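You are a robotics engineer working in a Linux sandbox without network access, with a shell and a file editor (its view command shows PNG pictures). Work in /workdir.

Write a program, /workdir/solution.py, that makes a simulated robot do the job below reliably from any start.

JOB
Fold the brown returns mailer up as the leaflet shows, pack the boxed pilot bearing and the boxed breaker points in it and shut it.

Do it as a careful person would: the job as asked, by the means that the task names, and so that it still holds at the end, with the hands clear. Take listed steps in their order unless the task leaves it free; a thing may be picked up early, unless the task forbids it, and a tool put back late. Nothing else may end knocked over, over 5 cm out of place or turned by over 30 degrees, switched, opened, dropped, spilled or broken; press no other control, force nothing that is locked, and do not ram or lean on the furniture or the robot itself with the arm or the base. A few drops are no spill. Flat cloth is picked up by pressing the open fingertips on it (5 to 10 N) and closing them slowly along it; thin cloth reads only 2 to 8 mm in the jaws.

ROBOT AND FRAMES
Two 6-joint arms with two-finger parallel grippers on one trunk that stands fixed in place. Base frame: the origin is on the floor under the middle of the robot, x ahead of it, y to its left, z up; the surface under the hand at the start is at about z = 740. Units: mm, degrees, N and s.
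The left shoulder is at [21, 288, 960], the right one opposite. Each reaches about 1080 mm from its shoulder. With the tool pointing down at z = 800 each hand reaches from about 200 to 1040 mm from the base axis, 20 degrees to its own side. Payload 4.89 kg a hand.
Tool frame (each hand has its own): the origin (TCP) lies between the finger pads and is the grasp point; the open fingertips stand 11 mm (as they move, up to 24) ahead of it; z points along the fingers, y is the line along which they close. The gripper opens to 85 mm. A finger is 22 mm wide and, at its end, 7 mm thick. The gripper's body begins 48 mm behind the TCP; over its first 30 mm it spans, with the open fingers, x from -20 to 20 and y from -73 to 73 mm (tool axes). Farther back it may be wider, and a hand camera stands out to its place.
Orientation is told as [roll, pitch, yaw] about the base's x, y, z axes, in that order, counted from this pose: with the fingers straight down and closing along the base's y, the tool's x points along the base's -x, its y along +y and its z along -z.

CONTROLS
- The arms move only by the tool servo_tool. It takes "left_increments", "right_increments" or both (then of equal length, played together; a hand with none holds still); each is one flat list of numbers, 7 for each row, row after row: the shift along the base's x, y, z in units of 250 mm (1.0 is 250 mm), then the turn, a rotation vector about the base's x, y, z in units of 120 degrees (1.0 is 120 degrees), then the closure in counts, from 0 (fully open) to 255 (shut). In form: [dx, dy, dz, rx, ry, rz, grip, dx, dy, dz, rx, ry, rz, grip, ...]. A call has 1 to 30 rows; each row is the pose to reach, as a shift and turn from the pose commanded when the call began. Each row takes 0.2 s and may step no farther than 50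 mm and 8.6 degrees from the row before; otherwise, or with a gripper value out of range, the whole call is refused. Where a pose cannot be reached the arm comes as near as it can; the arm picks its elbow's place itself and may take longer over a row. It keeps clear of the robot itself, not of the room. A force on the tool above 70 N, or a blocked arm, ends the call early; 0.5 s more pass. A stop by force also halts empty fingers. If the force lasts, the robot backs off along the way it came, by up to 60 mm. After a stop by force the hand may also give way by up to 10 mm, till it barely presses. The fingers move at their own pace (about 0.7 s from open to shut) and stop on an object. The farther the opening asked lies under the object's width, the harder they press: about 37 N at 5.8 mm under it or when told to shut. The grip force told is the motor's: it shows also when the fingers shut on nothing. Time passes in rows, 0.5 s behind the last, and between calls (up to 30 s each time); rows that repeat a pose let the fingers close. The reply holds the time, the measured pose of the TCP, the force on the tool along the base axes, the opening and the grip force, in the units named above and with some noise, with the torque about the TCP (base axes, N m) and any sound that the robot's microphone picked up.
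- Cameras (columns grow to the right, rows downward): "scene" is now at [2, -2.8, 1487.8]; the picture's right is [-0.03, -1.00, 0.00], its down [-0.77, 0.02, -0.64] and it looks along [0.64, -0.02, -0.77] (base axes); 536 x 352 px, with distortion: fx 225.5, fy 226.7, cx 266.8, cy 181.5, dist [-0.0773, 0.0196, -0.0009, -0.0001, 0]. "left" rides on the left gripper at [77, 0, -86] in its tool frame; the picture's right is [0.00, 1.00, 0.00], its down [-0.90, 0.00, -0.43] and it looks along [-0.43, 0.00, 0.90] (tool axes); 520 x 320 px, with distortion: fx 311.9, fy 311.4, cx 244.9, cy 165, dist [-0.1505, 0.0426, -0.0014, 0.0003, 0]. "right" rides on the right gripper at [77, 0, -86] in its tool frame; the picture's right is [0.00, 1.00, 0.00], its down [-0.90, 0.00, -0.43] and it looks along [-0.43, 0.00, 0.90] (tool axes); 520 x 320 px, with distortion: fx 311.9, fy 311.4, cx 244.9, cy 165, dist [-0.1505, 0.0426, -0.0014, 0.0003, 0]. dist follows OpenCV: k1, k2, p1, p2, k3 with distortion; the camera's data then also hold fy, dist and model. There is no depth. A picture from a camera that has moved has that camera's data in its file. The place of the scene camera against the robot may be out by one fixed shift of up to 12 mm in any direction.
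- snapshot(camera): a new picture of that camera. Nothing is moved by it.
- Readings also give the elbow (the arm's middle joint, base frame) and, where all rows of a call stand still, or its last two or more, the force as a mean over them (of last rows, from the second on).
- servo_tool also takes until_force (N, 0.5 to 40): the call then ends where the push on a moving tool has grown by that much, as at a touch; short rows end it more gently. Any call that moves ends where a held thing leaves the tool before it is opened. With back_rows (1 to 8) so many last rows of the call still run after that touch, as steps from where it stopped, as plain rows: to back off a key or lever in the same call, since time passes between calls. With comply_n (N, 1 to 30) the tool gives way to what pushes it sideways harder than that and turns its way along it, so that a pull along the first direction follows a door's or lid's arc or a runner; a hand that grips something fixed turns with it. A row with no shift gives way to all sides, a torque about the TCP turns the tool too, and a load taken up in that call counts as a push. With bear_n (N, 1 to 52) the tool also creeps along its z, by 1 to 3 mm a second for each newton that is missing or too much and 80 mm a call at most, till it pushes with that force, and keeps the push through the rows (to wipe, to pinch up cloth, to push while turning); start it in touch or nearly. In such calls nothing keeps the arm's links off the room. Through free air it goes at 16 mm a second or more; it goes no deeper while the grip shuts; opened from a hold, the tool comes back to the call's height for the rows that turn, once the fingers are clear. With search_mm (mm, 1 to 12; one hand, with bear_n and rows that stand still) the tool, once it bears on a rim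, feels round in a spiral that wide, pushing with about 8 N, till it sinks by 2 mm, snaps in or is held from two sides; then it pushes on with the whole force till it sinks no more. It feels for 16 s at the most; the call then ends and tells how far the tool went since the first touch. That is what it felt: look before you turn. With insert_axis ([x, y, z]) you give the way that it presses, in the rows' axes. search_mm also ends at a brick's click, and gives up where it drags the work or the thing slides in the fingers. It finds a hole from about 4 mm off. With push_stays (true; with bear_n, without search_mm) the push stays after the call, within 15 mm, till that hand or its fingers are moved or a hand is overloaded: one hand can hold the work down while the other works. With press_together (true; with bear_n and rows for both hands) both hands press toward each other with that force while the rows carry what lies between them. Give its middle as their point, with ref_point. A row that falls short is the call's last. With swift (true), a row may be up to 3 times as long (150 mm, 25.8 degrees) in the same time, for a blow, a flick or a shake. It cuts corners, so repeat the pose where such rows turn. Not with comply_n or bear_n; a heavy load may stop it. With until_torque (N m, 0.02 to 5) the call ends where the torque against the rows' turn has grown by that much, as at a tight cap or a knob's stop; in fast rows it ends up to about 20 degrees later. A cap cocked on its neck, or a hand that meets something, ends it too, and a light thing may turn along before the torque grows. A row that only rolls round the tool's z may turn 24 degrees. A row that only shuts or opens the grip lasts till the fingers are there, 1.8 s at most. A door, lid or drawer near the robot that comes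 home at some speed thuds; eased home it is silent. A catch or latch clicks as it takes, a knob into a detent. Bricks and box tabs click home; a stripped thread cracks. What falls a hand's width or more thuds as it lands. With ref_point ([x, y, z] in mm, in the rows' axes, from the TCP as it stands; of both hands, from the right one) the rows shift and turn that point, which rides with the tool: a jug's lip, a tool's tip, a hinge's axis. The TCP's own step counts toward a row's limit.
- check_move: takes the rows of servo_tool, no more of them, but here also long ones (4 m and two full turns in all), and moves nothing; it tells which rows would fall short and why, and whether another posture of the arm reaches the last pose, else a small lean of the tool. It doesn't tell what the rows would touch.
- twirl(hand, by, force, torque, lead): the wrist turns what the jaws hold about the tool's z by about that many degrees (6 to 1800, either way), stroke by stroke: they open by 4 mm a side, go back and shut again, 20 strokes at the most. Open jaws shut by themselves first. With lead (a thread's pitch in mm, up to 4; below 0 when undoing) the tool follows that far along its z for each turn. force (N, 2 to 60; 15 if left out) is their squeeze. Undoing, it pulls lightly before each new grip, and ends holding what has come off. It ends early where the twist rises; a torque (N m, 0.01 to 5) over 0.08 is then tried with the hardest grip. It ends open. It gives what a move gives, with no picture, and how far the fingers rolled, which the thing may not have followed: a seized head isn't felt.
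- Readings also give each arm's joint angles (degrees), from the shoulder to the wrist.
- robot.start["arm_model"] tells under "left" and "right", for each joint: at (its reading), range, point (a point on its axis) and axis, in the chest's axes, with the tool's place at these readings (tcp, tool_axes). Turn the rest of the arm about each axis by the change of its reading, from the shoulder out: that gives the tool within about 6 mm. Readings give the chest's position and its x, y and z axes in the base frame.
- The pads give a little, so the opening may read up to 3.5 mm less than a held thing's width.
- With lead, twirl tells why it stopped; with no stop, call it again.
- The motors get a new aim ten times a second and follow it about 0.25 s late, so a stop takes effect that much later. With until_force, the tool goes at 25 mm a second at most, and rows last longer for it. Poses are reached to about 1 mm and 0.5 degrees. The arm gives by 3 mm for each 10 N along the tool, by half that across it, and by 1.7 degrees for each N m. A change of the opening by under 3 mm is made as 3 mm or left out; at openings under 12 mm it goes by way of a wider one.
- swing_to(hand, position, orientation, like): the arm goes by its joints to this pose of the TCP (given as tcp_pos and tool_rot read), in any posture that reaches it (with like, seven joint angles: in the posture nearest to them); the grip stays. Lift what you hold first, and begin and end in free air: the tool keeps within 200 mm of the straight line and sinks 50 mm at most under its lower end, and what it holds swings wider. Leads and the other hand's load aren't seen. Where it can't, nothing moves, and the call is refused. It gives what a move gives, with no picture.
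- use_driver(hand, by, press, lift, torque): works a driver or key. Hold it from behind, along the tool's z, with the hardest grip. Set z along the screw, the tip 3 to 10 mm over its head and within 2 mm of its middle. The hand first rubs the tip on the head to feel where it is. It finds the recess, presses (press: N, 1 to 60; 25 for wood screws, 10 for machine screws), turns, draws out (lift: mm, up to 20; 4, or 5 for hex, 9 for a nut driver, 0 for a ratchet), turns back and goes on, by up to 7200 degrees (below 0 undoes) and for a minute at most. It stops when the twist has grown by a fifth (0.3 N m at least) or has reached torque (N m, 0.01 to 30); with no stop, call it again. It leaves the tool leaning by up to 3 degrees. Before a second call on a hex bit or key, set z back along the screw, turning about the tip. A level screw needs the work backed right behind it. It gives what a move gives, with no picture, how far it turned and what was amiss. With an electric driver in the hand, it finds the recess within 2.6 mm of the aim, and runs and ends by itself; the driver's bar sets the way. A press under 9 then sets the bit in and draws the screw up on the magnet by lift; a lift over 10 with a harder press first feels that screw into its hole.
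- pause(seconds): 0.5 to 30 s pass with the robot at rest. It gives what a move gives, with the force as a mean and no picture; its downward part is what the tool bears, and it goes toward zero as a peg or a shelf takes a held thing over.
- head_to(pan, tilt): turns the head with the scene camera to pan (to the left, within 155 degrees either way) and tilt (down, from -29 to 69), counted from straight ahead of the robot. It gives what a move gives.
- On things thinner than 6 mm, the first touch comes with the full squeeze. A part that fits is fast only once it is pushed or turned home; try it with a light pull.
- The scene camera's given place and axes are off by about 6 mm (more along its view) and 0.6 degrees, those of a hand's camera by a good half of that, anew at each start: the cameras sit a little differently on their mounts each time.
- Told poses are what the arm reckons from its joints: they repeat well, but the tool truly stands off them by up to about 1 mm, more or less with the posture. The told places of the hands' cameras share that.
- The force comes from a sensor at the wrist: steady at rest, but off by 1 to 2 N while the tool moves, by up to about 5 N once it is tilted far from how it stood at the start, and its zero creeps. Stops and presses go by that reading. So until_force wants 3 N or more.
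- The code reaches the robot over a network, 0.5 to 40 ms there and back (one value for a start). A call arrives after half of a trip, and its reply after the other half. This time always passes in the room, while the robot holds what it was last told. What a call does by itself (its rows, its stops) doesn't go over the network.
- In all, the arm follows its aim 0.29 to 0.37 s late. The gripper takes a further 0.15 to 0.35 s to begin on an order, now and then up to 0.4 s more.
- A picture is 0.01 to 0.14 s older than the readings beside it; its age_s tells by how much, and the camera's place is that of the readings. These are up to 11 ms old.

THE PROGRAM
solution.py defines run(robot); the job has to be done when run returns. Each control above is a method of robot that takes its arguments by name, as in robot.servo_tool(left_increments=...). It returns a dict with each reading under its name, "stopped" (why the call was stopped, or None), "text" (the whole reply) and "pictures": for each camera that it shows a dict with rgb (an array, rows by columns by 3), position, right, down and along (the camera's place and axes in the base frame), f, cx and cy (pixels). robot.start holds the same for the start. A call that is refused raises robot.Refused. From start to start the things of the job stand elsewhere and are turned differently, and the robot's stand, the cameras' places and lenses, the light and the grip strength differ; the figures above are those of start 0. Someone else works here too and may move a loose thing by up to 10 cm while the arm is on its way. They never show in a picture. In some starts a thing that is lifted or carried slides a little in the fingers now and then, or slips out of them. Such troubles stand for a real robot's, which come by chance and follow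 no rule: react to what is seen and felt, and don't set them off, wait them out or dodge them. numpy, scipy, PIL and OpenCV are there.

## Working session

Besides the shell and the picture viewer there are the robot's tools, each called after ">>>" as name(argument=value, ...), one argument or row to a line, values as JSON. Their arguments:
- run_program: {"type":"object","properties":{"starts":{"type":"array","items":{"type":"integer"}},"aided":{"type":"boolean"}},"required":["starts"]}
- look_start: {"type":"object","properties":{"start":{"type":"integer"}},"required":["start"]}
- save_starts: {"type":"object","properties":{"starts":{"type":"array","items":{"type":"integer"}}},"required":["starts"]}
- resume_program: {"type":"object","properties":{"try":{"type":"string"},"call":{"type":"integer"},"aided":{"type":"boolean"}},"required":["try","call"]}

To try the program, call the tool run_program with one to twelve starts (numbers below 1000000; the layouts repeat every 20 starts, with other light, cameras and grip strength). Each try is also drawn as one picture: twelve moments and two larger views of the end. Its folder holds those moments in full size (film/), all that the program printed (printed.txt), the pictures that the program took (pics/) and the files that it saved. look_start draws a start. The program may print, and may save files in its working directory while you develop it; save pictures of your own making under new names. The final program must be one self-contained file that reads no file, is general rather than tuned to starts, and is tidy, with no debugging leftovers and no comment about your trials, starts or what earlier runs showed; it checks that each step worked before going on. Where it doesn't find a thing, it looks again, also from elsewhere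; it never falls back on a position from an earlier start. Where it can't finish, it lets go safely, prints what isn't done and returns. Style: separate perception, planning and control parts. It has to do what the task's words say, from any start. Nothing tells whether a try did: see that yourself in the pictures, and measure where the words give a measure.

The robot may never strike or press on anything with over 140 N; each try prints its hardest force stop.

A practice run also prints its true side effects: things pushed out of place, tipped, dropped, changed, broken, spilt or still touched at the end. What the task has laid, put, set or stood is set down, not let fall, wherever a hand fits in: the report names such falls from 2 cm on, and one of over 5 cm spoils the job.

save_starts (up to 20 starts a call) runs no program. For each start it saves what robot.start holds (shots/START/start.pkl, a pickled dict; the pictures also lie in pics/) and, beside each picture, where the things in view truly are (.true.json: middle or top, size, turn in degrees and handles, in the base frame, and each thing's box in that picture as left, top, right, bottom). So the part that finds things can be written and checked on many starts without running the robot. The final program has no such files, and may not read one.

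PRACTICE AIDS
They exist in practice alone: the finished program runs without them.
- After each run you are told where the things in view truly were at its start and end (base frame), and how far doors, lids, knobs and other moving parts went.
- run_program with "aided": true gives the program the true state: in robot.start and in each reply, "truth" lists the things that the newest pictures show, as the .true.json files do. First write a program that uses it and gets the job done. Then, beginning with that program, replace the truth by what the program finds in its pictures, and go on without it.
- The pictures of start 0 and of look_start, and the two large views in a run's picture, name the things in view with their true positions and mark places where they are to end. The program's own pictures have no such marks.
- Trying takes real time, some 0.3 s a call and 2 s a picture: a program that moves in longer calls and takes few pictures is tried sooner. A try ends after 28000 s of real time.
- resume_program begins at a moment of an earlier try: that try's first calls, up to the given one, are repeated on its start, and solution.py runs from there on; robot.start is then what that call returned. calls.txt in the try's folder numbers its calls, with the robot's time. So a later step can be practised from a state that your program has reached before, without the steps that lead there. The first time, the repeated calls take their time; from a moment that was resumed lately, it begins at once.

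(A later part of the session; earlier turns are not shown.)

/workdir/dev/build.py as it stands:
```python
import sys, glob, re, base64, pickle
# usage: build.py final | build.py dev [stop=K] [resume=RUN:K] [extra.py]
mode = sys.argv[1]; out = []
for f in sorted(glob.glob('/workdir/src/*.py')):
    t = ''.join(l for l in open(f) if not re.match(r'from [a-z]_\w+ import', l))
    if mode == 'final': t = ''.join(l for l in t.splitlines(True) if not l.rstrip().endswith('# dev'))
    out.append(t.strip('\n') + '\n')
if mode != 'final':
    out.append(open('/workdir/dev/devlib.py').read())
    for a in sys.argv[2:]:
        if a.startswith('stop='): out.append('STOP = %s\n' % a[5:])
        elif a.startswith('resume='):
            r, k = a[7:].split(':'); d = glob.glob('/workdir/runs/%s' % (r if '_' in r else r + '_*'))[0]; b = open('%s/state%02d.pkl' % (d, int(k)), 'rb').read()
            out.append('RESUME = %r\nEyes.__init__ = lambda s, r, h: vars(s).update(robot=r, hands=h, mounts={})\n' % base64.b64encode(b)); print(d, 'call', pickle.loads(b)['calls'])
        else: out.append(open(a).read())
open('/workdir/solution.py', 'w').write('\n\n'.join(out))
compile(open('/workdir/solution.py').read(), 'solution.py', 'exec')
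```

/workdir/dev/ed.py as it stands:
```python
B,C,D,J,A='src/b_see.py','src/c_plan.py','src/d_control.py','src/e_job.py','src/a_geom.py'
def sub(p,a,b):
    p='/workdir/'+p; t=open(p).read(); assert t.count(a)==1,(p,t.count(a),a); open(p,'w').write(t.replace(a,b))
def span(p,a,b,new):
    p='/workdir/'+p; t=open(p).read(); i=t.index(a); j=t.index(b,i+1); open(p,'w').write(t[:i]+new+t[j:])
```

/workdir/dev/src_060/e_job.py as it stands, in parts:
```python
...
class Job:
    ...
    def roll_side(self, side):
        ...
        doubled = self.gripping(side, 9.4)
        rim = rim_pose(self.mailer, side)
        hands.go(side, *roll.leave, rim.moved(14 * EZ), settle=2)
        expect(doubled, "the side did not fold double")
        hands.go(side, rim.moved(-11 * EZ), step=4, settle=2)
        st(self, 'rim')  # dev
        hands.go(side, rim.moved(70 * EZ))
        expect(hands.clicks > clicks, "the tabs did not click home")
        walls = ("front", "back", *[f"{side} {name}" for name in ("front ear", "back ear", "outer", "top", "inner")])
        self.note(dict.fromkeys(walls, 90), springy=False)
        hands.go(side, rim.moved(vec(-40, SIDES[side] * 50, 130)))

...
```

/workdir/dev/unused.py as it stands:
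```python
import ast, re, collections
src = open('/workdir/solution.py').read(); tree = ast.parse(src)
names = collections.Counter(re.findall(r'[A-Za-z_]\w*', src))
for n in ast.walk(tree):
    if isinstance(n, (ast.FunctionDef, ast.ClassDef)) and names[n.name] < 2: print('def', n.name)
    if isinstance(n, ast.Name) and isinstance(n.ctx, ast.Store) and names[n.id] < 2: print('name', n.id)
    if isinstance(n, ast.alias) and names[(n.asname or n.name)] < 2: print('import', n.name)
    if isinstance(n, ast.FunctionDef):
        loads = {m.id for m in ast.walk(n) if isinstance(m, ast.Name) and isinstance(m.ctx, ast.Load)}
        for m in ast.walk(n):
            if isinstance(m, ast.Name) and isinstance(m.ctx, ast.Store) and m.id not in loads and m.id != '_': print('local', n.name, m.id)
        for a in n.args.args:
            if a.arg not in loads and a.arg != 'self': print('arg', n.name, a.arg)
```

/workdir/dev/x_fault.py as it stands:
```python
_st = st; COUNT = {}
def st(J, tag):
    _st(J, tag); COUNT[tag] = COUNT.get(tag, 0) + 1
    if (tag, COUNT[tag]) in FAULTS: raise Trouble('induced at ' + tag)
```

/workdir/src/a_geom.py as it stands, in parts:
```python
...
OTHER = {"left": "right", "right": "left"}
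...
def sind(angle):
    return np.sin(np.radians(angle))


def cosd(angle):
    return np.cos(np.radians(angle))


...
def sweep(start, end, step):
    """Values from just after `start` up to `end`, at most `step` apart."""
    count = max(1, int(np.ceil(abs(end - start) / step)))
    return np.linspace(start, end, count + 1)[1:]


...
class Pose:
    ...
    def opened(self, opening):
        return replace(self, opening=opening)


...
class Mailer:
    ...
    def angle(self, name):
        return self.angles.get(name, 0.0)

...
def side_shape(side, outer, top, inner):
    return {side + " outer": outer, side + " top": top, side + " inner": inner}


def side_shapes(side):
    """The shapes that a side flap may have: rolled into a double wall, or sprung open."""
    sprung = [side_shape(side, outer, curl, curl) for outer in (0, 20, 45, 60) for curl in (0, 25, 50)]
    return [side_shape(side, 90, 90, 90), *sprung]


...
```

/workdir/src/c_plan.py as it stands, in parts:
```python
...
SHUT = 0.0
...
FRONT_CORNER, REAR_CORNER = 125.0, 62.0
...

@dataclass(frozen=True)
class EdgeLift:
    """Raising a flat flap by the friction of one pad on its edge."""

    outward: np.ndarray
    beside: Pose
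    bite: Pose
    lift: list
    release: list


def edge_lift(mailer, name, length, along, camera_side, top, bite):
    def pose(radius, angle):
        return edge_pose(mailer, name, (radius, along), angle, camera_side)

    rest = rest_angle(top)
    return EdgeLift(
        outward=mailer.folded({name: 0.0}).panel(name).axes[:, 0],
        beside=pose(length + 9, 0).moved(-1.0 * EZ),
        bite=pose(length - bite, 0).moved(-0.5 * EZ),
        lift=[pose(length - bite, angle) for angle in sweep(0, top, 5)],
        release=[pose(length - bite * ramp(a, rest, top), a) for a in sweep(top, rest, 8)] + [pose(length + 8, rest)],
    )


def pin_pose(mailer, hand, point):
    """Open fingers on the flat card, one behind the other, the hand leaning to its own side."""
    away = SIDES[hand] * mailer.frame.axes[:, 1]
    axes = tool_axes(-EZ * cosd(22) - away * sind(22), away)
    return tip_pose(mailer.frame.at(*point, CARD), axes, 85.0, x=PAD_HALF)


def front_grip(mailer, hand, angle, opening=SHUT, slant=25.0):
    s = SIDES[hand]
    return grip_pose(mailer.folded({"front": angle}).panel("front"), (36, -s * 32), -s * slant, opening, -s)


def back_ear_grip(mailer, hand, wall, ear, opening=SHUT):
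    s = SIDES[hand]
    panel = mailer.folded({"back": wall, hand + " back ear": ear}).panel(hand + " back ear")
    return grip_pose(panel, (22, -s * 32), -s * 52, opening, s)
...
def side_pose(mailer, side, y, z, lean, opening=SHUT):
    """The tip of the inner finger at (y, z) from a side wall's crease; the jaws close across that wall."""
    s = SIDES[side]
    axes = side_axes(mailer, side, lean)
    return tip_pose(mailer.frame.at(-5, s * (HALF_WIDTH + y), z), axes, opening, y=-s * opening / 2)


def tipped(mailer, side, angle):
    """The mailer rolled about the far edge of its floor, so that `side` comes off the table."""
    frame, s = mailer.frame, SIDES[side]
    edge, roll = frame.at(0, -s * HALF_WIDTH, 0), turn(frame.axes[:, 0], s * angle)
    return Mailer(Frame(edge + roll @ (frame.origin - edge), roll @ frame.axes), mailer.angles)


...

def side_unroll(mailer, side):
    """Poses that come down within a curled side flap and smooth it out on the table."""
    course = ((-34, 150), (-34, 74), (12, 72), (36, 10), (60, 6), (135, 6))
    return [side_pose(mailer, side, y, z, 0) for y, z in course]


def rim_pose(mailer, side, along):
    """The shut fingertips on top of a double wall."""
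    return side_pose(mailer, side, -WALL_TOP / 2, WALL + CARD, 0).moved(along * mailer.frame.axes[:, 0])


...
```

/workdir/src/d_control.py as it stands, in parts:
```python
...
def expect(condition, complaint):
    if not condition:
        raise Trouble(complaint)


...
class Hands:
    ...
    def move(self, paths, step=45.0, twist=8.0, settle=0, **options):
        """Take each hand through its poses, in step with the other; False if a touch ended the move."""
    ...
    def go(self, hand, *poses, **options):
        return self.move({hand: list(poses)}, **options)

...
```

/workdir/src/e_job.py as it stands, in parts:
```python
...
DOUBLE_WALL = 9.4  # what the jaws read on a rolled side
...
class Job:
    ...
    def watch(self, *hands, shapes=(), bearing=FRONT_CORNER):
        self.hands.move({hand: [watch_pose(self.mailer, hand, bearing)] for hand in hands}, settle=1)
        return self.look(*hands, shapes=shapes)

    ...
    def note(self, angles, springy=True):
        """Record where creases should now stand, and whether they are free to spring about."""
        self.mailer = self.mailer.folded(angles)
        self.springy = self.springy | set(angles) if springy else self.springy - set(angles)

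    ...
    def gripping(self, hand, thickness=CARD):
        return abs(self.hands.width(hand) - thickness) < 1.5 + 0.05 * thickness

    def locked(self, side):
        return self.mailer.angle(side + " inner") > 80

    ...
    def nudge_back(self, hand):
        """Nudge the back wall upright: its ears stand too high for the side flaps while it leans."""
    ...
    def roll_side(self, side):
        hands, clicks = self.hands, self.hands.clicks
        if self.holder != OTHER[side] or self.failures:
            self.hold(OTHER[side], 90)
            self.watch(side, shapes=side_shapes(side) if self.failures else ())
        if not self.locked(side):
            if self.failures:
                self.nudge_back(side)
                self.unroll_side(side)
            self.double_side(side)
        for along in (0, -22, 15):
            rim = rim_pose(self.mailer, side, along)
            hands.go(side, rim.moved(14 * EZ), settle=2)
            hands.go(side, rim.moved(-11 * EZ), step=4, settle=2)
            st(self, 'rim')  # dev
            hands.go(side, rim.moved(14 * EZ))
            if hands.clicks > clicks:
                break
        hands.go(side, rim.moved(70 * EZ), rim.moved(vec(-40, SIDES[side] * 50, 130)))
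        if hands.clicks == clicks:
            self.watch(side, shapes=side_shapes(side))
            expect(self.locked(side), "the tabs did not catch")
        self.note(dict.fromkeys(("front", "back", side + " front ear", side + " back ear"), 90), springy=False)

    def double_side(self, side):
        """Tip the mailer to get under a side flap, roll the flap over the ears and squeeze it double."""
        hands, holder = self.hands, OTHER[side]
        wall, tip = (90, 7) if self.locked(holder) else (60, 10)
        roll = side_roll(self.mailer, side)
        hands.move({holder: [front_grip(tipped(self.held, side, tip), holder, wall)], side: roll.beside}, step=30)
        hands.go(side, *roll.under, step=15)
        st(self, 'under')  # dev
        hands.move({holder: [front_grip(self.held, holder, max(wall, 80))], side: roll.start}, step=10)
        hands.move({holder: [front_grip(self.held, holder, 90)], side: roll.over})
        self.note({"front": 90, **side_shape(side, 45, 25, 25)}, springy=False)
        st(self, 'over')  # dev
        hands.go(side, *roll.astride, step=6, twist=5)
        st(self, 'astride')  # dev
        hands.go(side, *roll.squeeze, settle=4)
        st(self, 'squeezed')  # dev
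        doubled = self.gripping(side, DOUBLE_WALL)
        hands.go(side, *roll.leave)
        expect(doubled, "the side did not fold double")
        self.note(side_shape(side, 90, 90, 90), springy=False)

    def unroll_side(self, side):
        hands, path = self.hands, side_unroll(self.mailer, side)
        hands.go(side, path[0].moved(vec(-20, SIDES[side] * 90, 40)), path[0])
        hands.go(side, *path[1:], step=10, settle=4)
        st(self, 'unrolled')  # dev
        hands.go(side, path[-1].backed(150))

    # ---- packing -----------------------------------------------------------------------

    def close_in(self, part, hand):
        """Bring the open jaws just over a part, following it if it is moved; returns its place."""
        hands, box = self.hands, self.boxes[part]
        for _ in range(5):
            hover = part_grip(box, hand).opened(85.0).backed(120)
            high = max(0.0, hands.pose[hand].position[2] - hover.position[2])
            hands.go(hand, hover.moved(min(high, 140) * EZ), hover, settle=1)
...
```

```bash
cd /workdir; grep -v "share\|left the tool\|TROUBLE ind" runs/067*/log.txt | sed '/^== 8/,/^== 12/d' | cut -c1-200
```

```text
== 6 roll the right side in (call 137)
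  under     t240 L[-1,-1,2] w3.1 R[0,3,5] w0.0 back=91 front=60 Lbe=85 Lfe=93 Louter=10 Rbe=88 Rfe=91 | 570 2 757 y1 t10
  over      t246 L[0,1,1] w2.9 R[0,-1,2] w0.0 front=89 Louter=1 Rinner=13 Router=90 Rtop=57 | 570 1 742 y1 t0
  astride   t254 L[0,1,2] w3.1 R[1,-1,3] w27.1 Rinner=61 Rtop=98 | 570 0 742 y1 t0
PRINT Could not roll the right side in: induced at astride
  seen1 t0 569 6 y1.5 err -1.4 +5.6 +0.5 back=88/88 lid=-0/0
      scan {'Router': 45, 'Rtop': 50, 'Rinner': 50} 2022
  seen2 t0 569 5 y1.3 err -1.0 +5.5 +0.3 back=88/88 lid=-1/0
  unrolled  t282 L[0,1,4] w3.1 R[1,0,1] w0.0 back=72 lid=11 Rinner=7 Router=0 Rtop=-4 | 569 0 742 y1 t0
  under     t287 L[-1,0,3] w3.1 R[0,3,5] w0.0 front=60 Louter=9 Rinner=27 Router=13 Rtop=13 | 569 2 757 y1 t10
  over      t293 L[1,0,2] w3.1 R[0,0,0] w0.0 back=75 front=89 Louter=1 Rinner=40 Router=24 tuck=6 | 570 0 742 y1 t0
  astride   t299 L[1,1,2] w3.1 R[0,0,1] w28.1 Rtop=25 | 570 0 742 y1 t0
  squeezed  t302 L[0,5,2] w3.1 R[1,-4,0] w3.6 Rfe=94 | 570 1 742 y1 t0
PRINT Could not roll the right side in: the side did not fold double
  TROUBLE the side did not fold double t304 L[1,0,2] w2.9 R[0,0,1] w24.0 Rfe=91 | 570 0 741 y1 t0
  seen3 t0 569 -0 y1.2 err -0.6 +0.7 +0.2 back=76/76 lid=11/11
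      scan {'Router': 45, 'Rtop': 25, 'Rinner': 25} 0
      scan {'Router': 45, 'Rtop': 25, 'Rinner': 25} 0
  seen4 t0 570 -21 y1.4 err +0.7 -19.9 +0.4 back=81/76 lid=11/11
  unrolled  t332 L[0,0,2] w3.1 R[0,0,1] w0.0 back=72 lid=25 Rinner=26 Router=12 Rtop=12 | 569 -1 742 y1 t0
  under     t338 L[-1,0,3] w3.1 R[0,2,5] w0.0 front=60 Louter=9 | 569 1 756 y1 t10
  over      t344 L[1,7,6] w3.6 R[1,-9,6] w0.0 front=89 Louter=2 lid=45 | 572 3 744 y3 t2
  astride   t350 L[0,1,4] w2.9 R[-1,0,1] w28.1 lid=27 Rfe=89 | 569 0 742 y1 t1
PRINT Could not roll the right side in: induced at astride
  seen5 t0 570 1 y1.8 err +0.9 +1.3 +0.8 back=71/71 lid=29/27
      scan {'Router': 0, 'Rtop': 25, 'Rinner': 25} 15498
      scan {'Router': 0, 'Rtop': 25, 'Rinner': 25} 15498
  seen6 t0 572 10 y2.5 err +2.6 +9.6 +1.5 back=51/71 lid=55/27
  unrolled  t378 L[1,1,2] w2.9 R[1,1,1] w0.0 back=50 Lbe=71 lid=59 Rbe=72 tuck=-5 | 569 26 749 y1 t4
  under     t384 L[-1,0,3] w2.9 R[-1,3,5] w0.0 back=53 front=57 Louter=5 tuck=3 | 564 30 756 y2 t8
  over      t390 L[0,1,2] w2.9 R[0,-1,3] w0.0 back=47 front=88 Louter=1 lid=68 Rinner=30 Router=16 Rtop=16 Rwing=-8 | 569 25 748 y1 t3
  astride   t396 L[1,1,2] w2.9 R[0,0,0] w27.6 back=50 lid=59 | 569 25 747 y1 t3
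  squeezed  t400 L[1,-2,1] w2.9 R[0,3,1] w4.3 Rfe=72 | 569 24 746 y1 t3
PRINT Could not roll the right side in: induced at squeezed
PRINT Not done: roll the right side in; roll the left side in; pack the boxed breaker points; pack the boxed pilot bearing; fold the right wing in; fold the left wing in; tuck the lid in
```

```bash
cd /workdir; python3 - <<'EOF'
import sys; sys.path.insert(0,'dev')
from ed import *
span(C, "def side_unroll(", "def rim_pose(", "")
span(C, "@dataclass(frozen=True)\nclass SideRoll", "def rim_pose(", '''@dataclass(frozen=True)
class SideRoll:
    """Raising a side flap, rolling it over the ears and squeezing it into a double wall.

    A flat flap takes the paths from `beside` to `spread`; for one that is curled already, `gather` does instead.
    """

    beside: list
    under: list
    start: list
    over: list
    spread: list
    gather: list
    astride: list
    squeeze: list
    leave: list


def side_roll(mailer, side):
    def pose(y, z, lean=0.0, opening=SHUT):
        return side_pose(mailer, side, y, z, lean, opening)

    def raising(angle):
        lean = np.interp(angle, (20, 90), (50, 25))
        return pose(112 * cosd(angle) + 8 * sind(angle), 1.5 + 112 * sind(angle) - 8 * cosd(angle), lean)

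    def bending(angle):
        lean = np.interp(angle, (0, 75), (25, 0))
        return pose(-3 - 38 * sind(angle) + 8 * cosd(angle), 64.5 + 38 * cosd(angle) + 8 * sind(angle), lean)

    gather = [(120, 150, 60, 85), (75, 110, 60, 85), (5, 110, 60, 85), (-42, 118, 55, 85), (-45, 85, 35, 64)]
    astride = [(-36, 66, 20, 50), (-36, 50, 12, 44), (-34, 32, 0, 38), (-25.5, 32, 0, 28), (-25.5, 13, 0, 28)]
    return SideRoll(
        beside=[pose(170, 80, 50), pose(150, 9, 50)],
        under=[pose(112, 9, 50)],
        start=[raising(25)],
        over=[raising(a) for a in sweep(25, 90, 7)] + [bending(a) for a in sweep(0, 75, 10)],
        spread=[pose(-36, 80, 0, w) for w in (*sweep(0, 66, 8), 66, 66)] + [pose(-36, 76, 10, 66), pose(-36, 70, 20, 60)],
        gather=[pose(*values) for values in gather],
        astride=[pose(*values) for values in astride],
        squeeze=[pose(2.0 - w, 13, 0, w) for w in (24, 20, 16, 12)] + [pose(-8.4, 13, 0, 10).opened(SHUT)],
        leave=[pose(-15.4, 13, 0, 24)] * 3 + [pose(-15.4, 84, 0, 24)],
    )


''')
sub(J, """        if not self.locked(side):
            if self.failures:
                self.nudge_back(side)
                self.unroll_side(side)
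            self.double_side(side)
""", """        if self.mailer.angle("back") < 85:
            self.nudge_back(side)
            self.watch(side, bearing=REAR_CORNER)
        if not self.locked(side):
            self.double_side(side)
""")
span(J, "    def double_side(", "    # ---- packing", '''    def double_side(self, side):
        """Roll a side flap over the ears and squeeze it double."""
        hands, roll = self.hands, side_roll(self.mailer, side)
        if self.mailer.angle(side + " top") < 40:
            self.raise_side(side, roll)
            approach = roll.spread
        else:
            hands.go(side, *roll.gather[:2])
            approach = roll.gather[2:]
        self.note(side_shape(side, 45, 50, 25), springy=False)
        hands.go(side, *approach, *roll.astride, step=6, twist=5)
        st(self, 'astride')  # dev
        hands.go(side, *roll.squeeze, settle=4)
        st(self, 'squeezed')  # dev
        doubled = self.gripping(side, DOUBLE_WALL)
        hands.go(side, *roll.leave)
        expect(doubled, "the side did not fold double")
        self.note(side_shape(side, 90, 90, 90), springy=False)

    def raise_side(self, side, roll):
        """Tip the mailer to get a finger under a side flap, and push the flap up and over."""
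        hands, holder = self.hands, OTHER[side]
        wall, tip = (90, 7) if self.locked(holder) else (60, 10)
        hands.move({holder: [front_grip(tipped(self.held, side, tip), holder, wall)], side: roll.beside}, step=30)
        hands.go(side, *roll.under, step=15)
        st(self, 'under')  # dev
        hands.move({holder: [front_grip(self.held, holder, max(wall, 80))], side: roll.start}, step=10)
        hands.move({holder: [front_grip(self.held, holder, 90)], side: roll.over})
        self.note({"front": 90}, springy=False)
        st(self, 'over')  # dev

''')
sub(A, """    sprung = [side_shape(side, outer, curl, curl) for outer in (0, 20, 45, 60) for curl in (0, 25, 50)]
""", """    curls = ((0, 0), (25, 0), (50, 25), (50, 55))
    sprung = [side_shape(side, outer, *curl) for outer in (0, 20, 45, 60) for curl in curls]
""")
EOF
echo "FAULTS = {('astride', 1), ('astride', 3), ('squeezed', 2), ('steer', 4), ('home', 2)}" > dev/x_f.py; python3 dev/build.py dev resume=061_start118:6 dev/x_fault.py dev/x_f.py
```

```text
/workdir/runs/061_start118 call 137
```

>>> resume_program(
  try="061_start118",
  call=137,
  aided=true,
)

```text
start 118: the program ran to its end; ended at 338 s after 51 calls; force stops 0; side effects: none; picture: runs/068_start118/film.png
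truly, at the start (base frame, mm): brown returns mailer middle [579.0, -6.0, 741.0], turned -78.0 degrees; boxed pilot bearing middle [692.0, 248.0, 749.0], turned -22.0 degrees; brown returns mailer inside top [583.0, -5.0, 743.0], turned -78.0 degrees; boxed breaker points middle [616.0, -333.0, 749.0], turned 131.0 degrees; brown returns mailer left inner wall middle [539.0, 179.0, 741.0], turned to -0.0 degrees (shut 90.0, open 0.0); brown returns mailer right inner wall middle [619.0, -191.0, 741.0], turned to -0.0 degrees (shut 90.0, open 0.0); brown returns mailer left wall top middle [547.0, 145.0, 741.0], turned to -0.0 degrees (shut 90.0, open 0.0); brown returns mailer left outer wall middle [554.0, 111.0, 741.0], turned to -0.0 degrees (shut 90.0, open 0.0); brown returns mailer right wall top middle [612.0, -157.0, 741.0], turned to -0.0 degrees (shut 90.0, open 0.0); brown returns mailer left front ear middle [477.0, 82.0, 741.0], turned to -0.0 degrees (shut 90.0, open 0.0); brown returns mailer left back ear middle [636.0, 116.0, 741.0], turned to 0.0 degrees (shut 90.0, open 0.0); brown returns mailer right outer wall middle [605.0, -123.0, 741.0], turned to -0.0 degrees (shut 90.0, open 0.0); brown returns mailer right back ear middle [682.0, -94.0, 741.0], turned to 0.0 degrees (shut 90.0, open 0.0); brown returns mailer right lid wing middle [761.0, -69.0, 741.0], turned to 0.0 degrees (shut 90.0, open 0.0); brown returns mailer left lid wing middle [719.0, 126.0, 741.0], turned to 0.0 degrees (shut 90.0, open 0.0); brown returns mailer right front ear middle [522.0, -128.0, 741.0], turned to -0.0 degrees (shut 90.0, open 0.0)
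truly, at the end (base frame, mm): brown returns mailer middle [570.0, 0.0, 741.0], turned -89.0 degrees; boxed pilot bearing middle [692.0, 304.0, 749.0], turned -22.0 degrees; brown returns mailer inside top [574.0, 0.0, 743.0], turned -89.0 degrees; boxed breaker points middle [680.0, -330.0, 749.0], turned 131.0 degrees; brown returns mailer right lid wing middle [624.0, -100.0, 854.0], turned to 0.0 degrees (shut 90.0, open 0.0); brown returns mailer tuck flap middle [625.0, 0.0, 932.0], turned to -0.0 degrees (shut 90.0, open 0.0); brown returns mailer left lid wing middle [622.0, 100.0, 854.0], turned to 0.8 degrees (shut 90.0, open 0.0); brown returns mailer right wall top middle [570.0, -85.0, 805.0], turned to 83.4 degrees (shut 90.0, open 0.0); brown returns mailer right front ear middle [541.0, -86.0, 772.0], turned to 89.4 degrees (shut 90.0, open 0.0); brown returns mailer lid middle [623.0, 0.0, 854.0], turned to -0.1 degrees (shut 90.0, open 0.0); brown returns mailer left front ear middle [540.0, 83.0, 772.0], turned to 93.0 degrees (shut 90.0, open 0.0); brown returns mailer right outer wall middle [570.0, -89.0, 773.0], turned to 89.6 degrees (shut 90.0, open 0.0); brown returns mailer right inner wall middle [570.0, -82.0, 775.0], turned to 95.9 degrees (shut 90.0, open 0.0); brown returns mailer right back ear middle [600.0, -85.0, 772.0], turned to 89.4 degrees (shut 90.0, open 0.0); brown returns mailer left back ear middle [598.0, 87.0, 772.0], turned to 85.3 degrees (shut 90.0, open 0.0); brown returns mailer front wall middle [518.0, -1.0, 773.0], turned to 89.7 degrees (shut 90.0, open 0.0)
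truly, parts that move: brown returns mailer left inner wall turns from 90 (shut) to 0 (open) degrees: -0 at the start, -0 to 0.8 on the way, 0.7 at the end; brown returns mailer right inner wall turns from 90 (shut) to 0 (open) degrees: -0 at the start, -0 to 108 on the way, 95.9 at the end; brown returns mailer left wall top turns from 90 (shut) to 0 (open) degrees: -0 at the start, -0 to 0.8 on the way, 0.7 at the end; brown returns mailer left outer wall turns from 90 (shut) to 0 (open) degrees: -0 at the start, -0 to 9.4 on the way, 0.7 at the end; brown returns mailer right wall top turns from 90 (shut) to 0 (open) degrees: -0 at the start, -0 to 99.2 on the way, 83.4 at the end; brown returns mailer left front ear turns from 90 (shut) to 0 (open) degrees: -0 at the start, -0 to 93.2 on the way, 93 at the end; brown returns mailer left back ear turns from 90 (shut) to 0 (open) degrees: 0 at the start, 0 to 85.5 on the way, 85.3 at the end; brown returns mailer right outer wall turns from 90 (shut) to 0 (open) degrees: -0 at the start, -0 to 90.4 on the way, 89.6 at the end
Could not roll the right side in: induced at astride
Could not roll the right side in: the side did not fold double
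Could not roll the right side in: induced at astride
Could not roll the right side in: induced at squeezed
Not done: roll the right side in; roll the left side in; pack the boxed breaker points; pack the boxed pilot bearing; fold the right wing in; fold the left wing in; tuck the lid in
```

```bash
cd /workdir; grep -v "share\|left the tool\|TROUBLE ind" runs/068*/log.txt | sed '/^== 8/,/^== 12/d' | cut -c1-200
```

```text
== 6 roll the right side in (call 137)
  under     t240 L[-1,0,3] w3.1 R[0,2,5] w0.0 back=90 front=60 Lbe=85 Lfe=93 Louter=9 Rbe=88 Rfe=91 | 569 2 757 y1 t10
  over      t246 L[1,2,1] w2.9 R[0,-1,2] w0.0 front=89 Louter=1 Rinner=13 Router=90 Rtop=57 | 570 2 742 y1 t0
  astride   t252 L[1,0,1] w3.1 R[0,0,5] w27.6 Rinner=60 Rtop=99 | 570 0 742 y1 t0
PRINT Could not roll the right side in: induced at astride
  seen1 t0 569 6 y1.4 err -1.2 +5.6 +0.4 back=88/89 lid=-1/0
      scan {'Router': 45, 'Rtop': 50, 'Rinner': 25} 0
  seen2 t0 569 6 y1.4 err -0.9 +6.0 +0.4 back=89/89 lid=-1/0
  astride   t274 L[-1,8,3] w3.1 R[-1,-7,6] w28.3 | 570 3 742 y1 t0
  squeezed  t276 L[-1,5,3] w3.1 R[-1,-4,5] w17.3 Rinner=97 Rtop=75 | 570 2 741 y1 t0
PRINT Could not roll the right side in: the side did not fold double
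  TROUBLE the side did not fold double t279 L[1,1,4] w3.1 R[-1,1,-1] w24.0 back=87 Rinner=49 Router=55 Rtop=57 | 571 -1 744 y1 t1
  seen3 t0 571 9 y1.5 err +0.7 +10.2 +0.5 back=85/87 lid=-0/-0
      scan {'Router': 45, 'Rtop': 50, 'Rinner': 55} 487
  seen4 t0 571 9 y1.6 err +1.3 +10.3 +0.6 back=85/87 lid=-0/-0
  astride   t300 L[-1,10,3] w3.1 R[0,-13,9] w30.0 Rbe=91 Rinner=72 Router=90 Rtop=84 | 570 3 742 y2 t0
PRINT Could not roll the right side in: induced at astride
  seen5 t0 569 8 y1.2 err -0.7 +7.9 +0.2 back=85/86 lid=-1/-0
      scan {'Router': 45, 'Rtop': 50, 'Rinner': 55} 473
  seen6 t0 569 8 y1.2 err -0.7 +8.1 +0.2 back=86/86 lid=-2/-0
  astride   t320 L[0,9,2] w3.1 R[0,-10,8] w30.0 | 570 3 742 y1 t0
  squeezed  t323 L[-1,12,2] w3.1 R[0,-14,7] w9.6 Rinner=108 Rtop=72 | 570 4 742 y2 t0
PRINT Could not roll the right side in: induced at squeezed
  ** t=325.0 click
PRINT Not done: roll the right side in; roll the left side in; pack the boxed breaker points; pack the boxed pilot bearing; fold the right wing in; fold the left wing in; tuck the lid in
```

```bash
cd /workdir; python3 - <<'EOF'
import sys; sys.path.insert(0,'dev')
from ed import *
sub(J, """        self.note(side_shape(side, 45, 50, 25), springy=False)
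""", """        self.note(side_shape(side, 50, 53, 30))
""")
sub(J, """        self.note(side_shape(side, 90, 90, 90), springy=False)
""", """        self.note(side_shape(side, 90, 90, 90))
""")
sub(J, """        self.note(dict.fromkeys(("front", "back", side + " front ear", side + " back ear"), 90), springy=False)
""", """        walls = ("front", "back", *[f"{side} {name}" for name in ("front ear", "back ear", "outer", "top", "inner")])
        self.note(dict.fromkeys(walls, 90), springy=False)
""")
sub(J, """        self.note({"front": 90}, springy=False)
        st(self, 'over')""", """        self.note({"front": 90}, springy=False)
        self.note(side_shape(side, 48, 25, 0))
        st(self, 'over')""")
sub(A, "for outer in (0, 20, 45, 60) for curl", "for outer in (0, 25, 50) for curl")
sub(A, "curls = ((0, 0), (25, 0), (50, 25), (50, 55))", "curls = ((0, 0), (25, 0), (53, 30), (53, 55))")
EOF
echo "FAULTS = {('astride', 1), ('astride', 3), ('squeezed', 2), ('steer', 4), ('home', 2)}" > dev/x_f.py; python3 dev/build.py dev resume=061_start118:6 dev/x_fault.py dev/x_f.py
```

```text
/workdir/runs/061_start118 call 137
```

>>> resume_program(
  try="061_start118",
  call=137,
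  aided=true,
)

```text
start 118: the program ran to its end; ended at 589 s after 210 calls; force stops 0; side effects: none; picture: runs/069_start118/film.png
truly, at the start (base frame, mm): brown returns mailer middle [579.0, -6.0, 741.0], turned -78.0 degrees; boxed pilot bearing middle [692.0, 248.0, 749.0], turned -22.0 degrees; brown returns mailer inside top [583.0, -5.0, 743.0], turned -78.0 degrees; boxed breaker points middle [616.0, -333.0, 749.0], turned 131.0 degrees; brown returns mailer left inner wall middle [539.0, 179.0, 741.0], turned to -0.0 degrees (shut 90.0, open 0.0); brown returns mailer right inner wall middle [619.0, -191.0, 741.0], turned to -0.0 degrees (shut 90.0, open 0.0); brown returns mailer left wall top middle [547.0, 145.0, 741.0], turned to -0.0 degrees (shut 90.0, open 0.0); brown returns mailer left outer wall middle [554.0, 111.0, 741.0], turned to -0.0 degrees (shut 90.0, open 0.0); brown returns mailer right wall top middle [612.0, -157.0, 741.0], turned to -0.0 degrees (shut 90.0, open 0.0); brown returns mailer left front ear middle [477.0, 82.0, 741.0], turned to -0.0 degrees (shut 90.0, open 0.0); brown returns mailer left back ear middle [636.0, 116.0, 741.0], turned to 0.0 degrees (shut 90.0, open 0.0); brown returns mailer right outer wall middle [605.0, -123.0, 741.0], turned to -0.0 degrees (shut 90.0, open 0.0); brown returns mailer right back ear middle [682.0, -94.0, 741.0], turned to 0.0 degrees (shut 90.0, open 0.0); brown returns mailer right lid wing middle [761.0, -69.0, 741.0], turned to 0.0 degrees (shut 90.0, open 0.0); brown returns mailer left lid wing middle [719.0, 126.0, 741.0], turned to 0.0 degrees (shut 90.0, open 0.0); brown returns mailer right front ear middle [522.0, -128.0, 741.0], turned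 to -0.0 degrees (shut 90.0, open 0.0)
truly, at the end (base frame, mm): brown returns mailer right wall top middle [580.0, -76.0, 804.0], turned to 93.2 degrees (shut 90.0, open 0.0); brown returns mailer left wall top middle [561.0, 94.0, 804.0], turned to 91.8 degrees (shut 90.0, open 0.0); brown returns mailer right lid wing middle [581.0, -68.0, 779.0], turned to 89.0 degrees (shut 90.0, open 0.0); brown returns mailer left lid wing middle [564.0, 86.0, 779.0], turned to 89.0 degrees (shut 90.0, open 0.0); brown returns mailer right outer wall middle [580.0, -79.0, 773.0], turned to 89.6 degrees (shut 90.0, open 0.0); brown returns mailer right inner wall middle [579.0, -72.0, 773.0], turned to 86.2 degrees (shut 90.0, open 0.0); brown returns mailer left outer wall middle [561.0, 97.0, 773.0], turned to 89.6 degrees (shut 90.0, open 0.0); brown returns mailer left inner wall middle [562.0, 90.0, 774.0], turned to 87.5 degrees (shut 90.0, open 0.0); brown returns mailer lid middle [571.0, 9.0, 802.0], turned to 91.5 degrees (shut 90.0, open 0.0); brown returns mailer back wall middle [621.0, 14.0, 773.0], turned to 91.1 degrees (shut 90.0, open 0.0); brown returns mailer front wall middle [519.0, 3.0, 773.0], turned to 89.2 degrees (shut 90.0, open 0.0); mailer leaflet middle [1004.0, 51.0, 873.0], turned -92.0 degrees
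truly, parts that move: brown returns mailer left inner wall turns from 90 (shut) to 0 (open) degrees: -0 at the start, -0 to 109.5 on the way, 87.5 at the end; brown returns mailer right inner wall turns from 90 (shut) to 0 (open) degrees: -0 at the start, -0 to 109.1 on the way, 86.2 at the end; brown returns mailer left wall top turns from 90 (shut) to 0 (open) degrees: -0 at the start, -0 to 98 on the way, 91.8 at the end; brown returns mailer left outer wall turns from 90 (shut) to 0 (open) degrees: -0 at the start, -0 to 90.4 on the way, 89.6 at the end; brown returns mailer right wall top turns from 90 (shut) to 0 (open) degrees: -0 at the start, -0 to 99 on the way, 93.2 at the end; brown returns mailer left front ear turns from 90 (shut) to 0 (open) degrees: -0 at the start, -0 to 93.2 on the way, 89.4 at the end; brown returns mailer left back ear turns from 90 (shut) to 0 (open) degrees: 0 at the start, 0 to 90.1 on the way, 89.4 at the end; brown returns mailer right outer wall turns from 90 (shut) to 0 (open) degrees: -0 at the start, -0 to 90.4 on the way, 89.6 at the end
Could not roll the right side in: induced at astride
Could not roll the left side in: induced at astride
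Could not roll the left side in: induced at squeezed
Could not tuck the lid in: induced at steer
Could not tuck the lid in: induced at home
The mailer is folded, packed and shut.
```

```bash
cd /workdir; grep -v "share\|left the tool\|TROUBLE ind" runs/069*/log.txt | sed '/^== 8/,/^== 12/d' | cut -c1-170
```

```text
== 6 roll the right side in (call 137)
  under     t240 L[-1,0,3] w3.1 R[0,2,5] w0.0 back=90 front=60 Lbe=85 Lfe=93 Louter=9 Rbe=88 Rfe=91 | 569 2 757 y1 t10
  over      t246 L[1,2,1] w2.9 R[0,-1,2] w0.0 front=89 Louter=1 Rinner=13 Router=90 Rtop=57 | 570 2 742 y1 t0
  astride   t252 L[1,0,0] w3.1 R[0,0,2] w28.3 Rinner=60 Rtop=99 | 570 0 742 y1 t0
PRINT Could not roll the right side in: induced at astride
  seen1 t0 570 0 y1.4 err -0.2 +0.2 +0.4 back=89/89 lid=-0/0 Rinner=32/28 Router=51/50 Rtop=50/84
      scan {'Router': 50, 'Rtop': 53, 'Rinner': 30} 107
  seen2 t0 570 0 y1.3 err -0.1 +0.4 +0.3 back=89/88 lid=0/0 Rinner=35/28 Router=51/50 Rtop=48/84
  astride   t273 L[1,0,1] w3.1 R[0,2,2] w28.1 back=88 Rinner=62 | 570 0 742 y1 t0
  squeezed  t275 L[1,0,0] w2.9 R[0,1,3] w9.1 Rinner=109 Rtop=71 | 570 0 742 y1 t0
  ** t=281.2 click
  rim       t281 L[3,0,0] w3.1 R[-7,0,25] w0.0 Rinner=85 Rtop=94 | 570 0 742 y1 t0
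== 7 roll the left side in (call 159)
  holding   t296 L[0,0,1] w25.9 R[-1,2,2] w2.9 | 570 1 745 y1 t4
  seen3 t0 569 2 y1.8 err -0.8 +1.4 +0.8 lid=-2/0
  under     t303 L[0,1,1] w0.0 R[0,3,3] w2.9 | 570 0 753 y1 t7
  over      t309 L[1,2,2] w0.0 R[-1,0,2] w2.9 Lbe=90 Linner=13 Louter=90 Ltop=55 | 570 0 742 y1 t0
  astride   t315 L[1,-2,4] w27.1 R[0,3,2] w2.9 Lfe=89 Linner=63 Ltop=98 | 570 1 742 y1 t0
PRINT Could not roll the left side in: induced at astride
  seen4 t0 569 2 y2.1 err -0.8 +1.3 +1.1 Linner=29/32 Louter=50/50 Ltop=54/84 lid=-1/0
      scan {'Louter': 50, 'Ltop': 53, 'Linner': 30} 46
  seen5 t0 569 2 y2.1 err -0.9 +1.3 +1.1 Linner=28/32 Louter=50/50 Ltop=54/84 lid=-1/0
  astride   t337 L[1,-1,1] w28.1 R[-2,2,2] w2.9 Linner=70 Ltop=91 | 570 1 742 y1 t0
  squeezed  t340 L[0,-2,3] w9.6 R[0,3,2] w3.1 Linner=110 Ltop=71 | 570 1 742 y1 t0
PRINT Could not roll the left side in: induced at squeezed
  seen6 t0 569 3 y2.2 err -1.0 +1.8 +1.2 Linner=30/101 Louter=67/90 Ltop=53/78 lid=-1/0
      scan {'Louter': 90, 'Ltop': 90, 'Linner': 90} 2690
  seen7 t0 569 3 y2.2 err -1.0 +1.9 +1.2 Linner=91/101 Louter=90/90 Ltop=88/79 lid=-1/0
  ** t=353.6 click
  rim       t354 L[-7,0,24] w0.0 R[1,2,1] w2.9 Linner=85 Ltop=94 | 570 1 742 y1 t0
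  pinned    t473 L[0,0,1] w85.2 R[-8,-1,44] w0.0 Lwing=87 lid=-1 | 572 3 741 y3 t0
  tuck      t482 L[-4,-4,12] w3.1 R[-2,-3,39] w0.0 lid=-32 tuck=108 | 573 4 741 y3 t0
  lag left t498 2.6 mm 0.3 deg
  caught    t498 L[0,0,3] w62.9 R[-2,0,39] w0.0 back=91 lid=34 Rwing=88 tuck=81 | 569 6 741 y6 t0
  steer     t500 L[-1,0,3] w54.5 R[-2,-1,37] w0.0 lid=40 tuck=102 | 569 6 741 y6 t0
  steer     t501 L[-2,-2,4] w47.3 R[-1,-1,37] w0.0 lid=44 tuck=117 | 569 6 741 y6 t0
  steer     t503 L[-1,0,4] w44.9 R[-1,-1,37] w0.0 lid=49 | 569 6 741 y6 t0
  steer     t504 L[2,-2,3] w41.3 R[-2,-1,37] w0.0 lid=53 tuck=121 | 569 6 741 y6 t0
PRINT Could not tuck the lid in: induced at steer
  seen16 t0 568 7 y6.1 err -0.1 +1.1 +0.1 Lwing=89/87 lid=27/26 Rwing=92/85 tuck=65/68
      scan {'lid': 25} -2171
  seen17 t0 568 7 y6.2 err -0.3 +1.3 +0.2 Lwing=98/87 lid=27/26 Rwing=80/85 tuck=65/68
  pinned    t524 L[0,0,1] w85.2 R[-7,-2,43] w0.0 lid=25 Rwing=85 tuck=68 | 569 6 741 y6 t0
  caught    t534 L[1,0,0] w61.2 R[-4,-4,44] w0.0 lid=37 Rwing=89 tuck=77 | 569 7 741 y6 t0
  steer     t535 L[0,1,2] w55.7 R[-3,-4,45] w0.0 lid=43 tuck=96 | 569 7 741 y6 t0
  steer     t538 L[-2,1,4] w46.3 R[-3,-3,45] w0.0 lid=48 tuck=111 | 569 7 741 y6 t0
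  steer     t539 L[1,-1,3] w43.7 R[-3,-3,45] w0.0 lid=51 | 569 7 741 y6 t0
  steer     t541 L[1,0,3] w41.3 R[-3,-3,45] w0.0 lid=56 | 569 7 741 y6 t0
  steer     t544 L[-3,-1,3] w36.0 R[1,1,43] w0.0 lid=64 tuck=106 | 570 8 741 y6 t0
  home      t545 L[2,-1,4] w61.2 R[1,0,43] w0.0 lid=67 | 570 8 741 y6 t0
  home      t547 L[0,-1,3] w60.7 R[1,0,43] w0.0 lid=77 tuck=100 | 570 8 741 y6 t0
PRINT Could not tuck the lid in: induced at home
  seen18 t0 569 9 y6.4 err -1.3 +1.2 +0.4
      scan {'lid': 80} 277
  seen19 t0 569 9 y6.4 err -1.3 +1.2 +0.4
  pinned    t567 L[0,0,0] w85.2 R[-10,-2,47] w0.0 | 570 8 741 y6 t0
  home      t571 L[-1,-1,2] w60.5 R[-7,-2,46] w0.0 | 570 8 741 y6 t0
  home      t573 L[1,-1,2] w60.5 R[-7,-2,46] w0.0 | 570 8 741 y6 t0
  home      t574 L[-1,1,3] w60.5 R[-6,-2,46] w0.0 lid=86 tuck=94 | 570 8 741 y6 t0
  home      t575 L[1,0,3] w60.7 R[-6,-2,46] w0.0 lid=90 tuck=89 | 570 8 741 y6 t0
  home      t576 L[0,2,7] w61.2 R[-6,-3,45] w0.0 | 570 8 741 y6 t0
      scan {'lid': 85} -150
  seen20 t0 570 10 y6.9 err +0.2 +1.7 +0.9
PRINT The mailer is folded, packed and shut.
```

```bash
cd /workdir && python3 dev/build.py final && awk 'length>120 {print FILENAME": "FNR": "length}' solution.py; wc -l solution.py src/*.py; python3 dev/unused.py
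```

```text
solution.py: 946: 122
  1785 solution.py
   295 src/a_geom.py
   386 src/b_see.py
   367 src/c_plan.py
   148 src/d_control.py
   620 src/e_job.py
  3601 total
local search_mailer row
local search_mailer row
```

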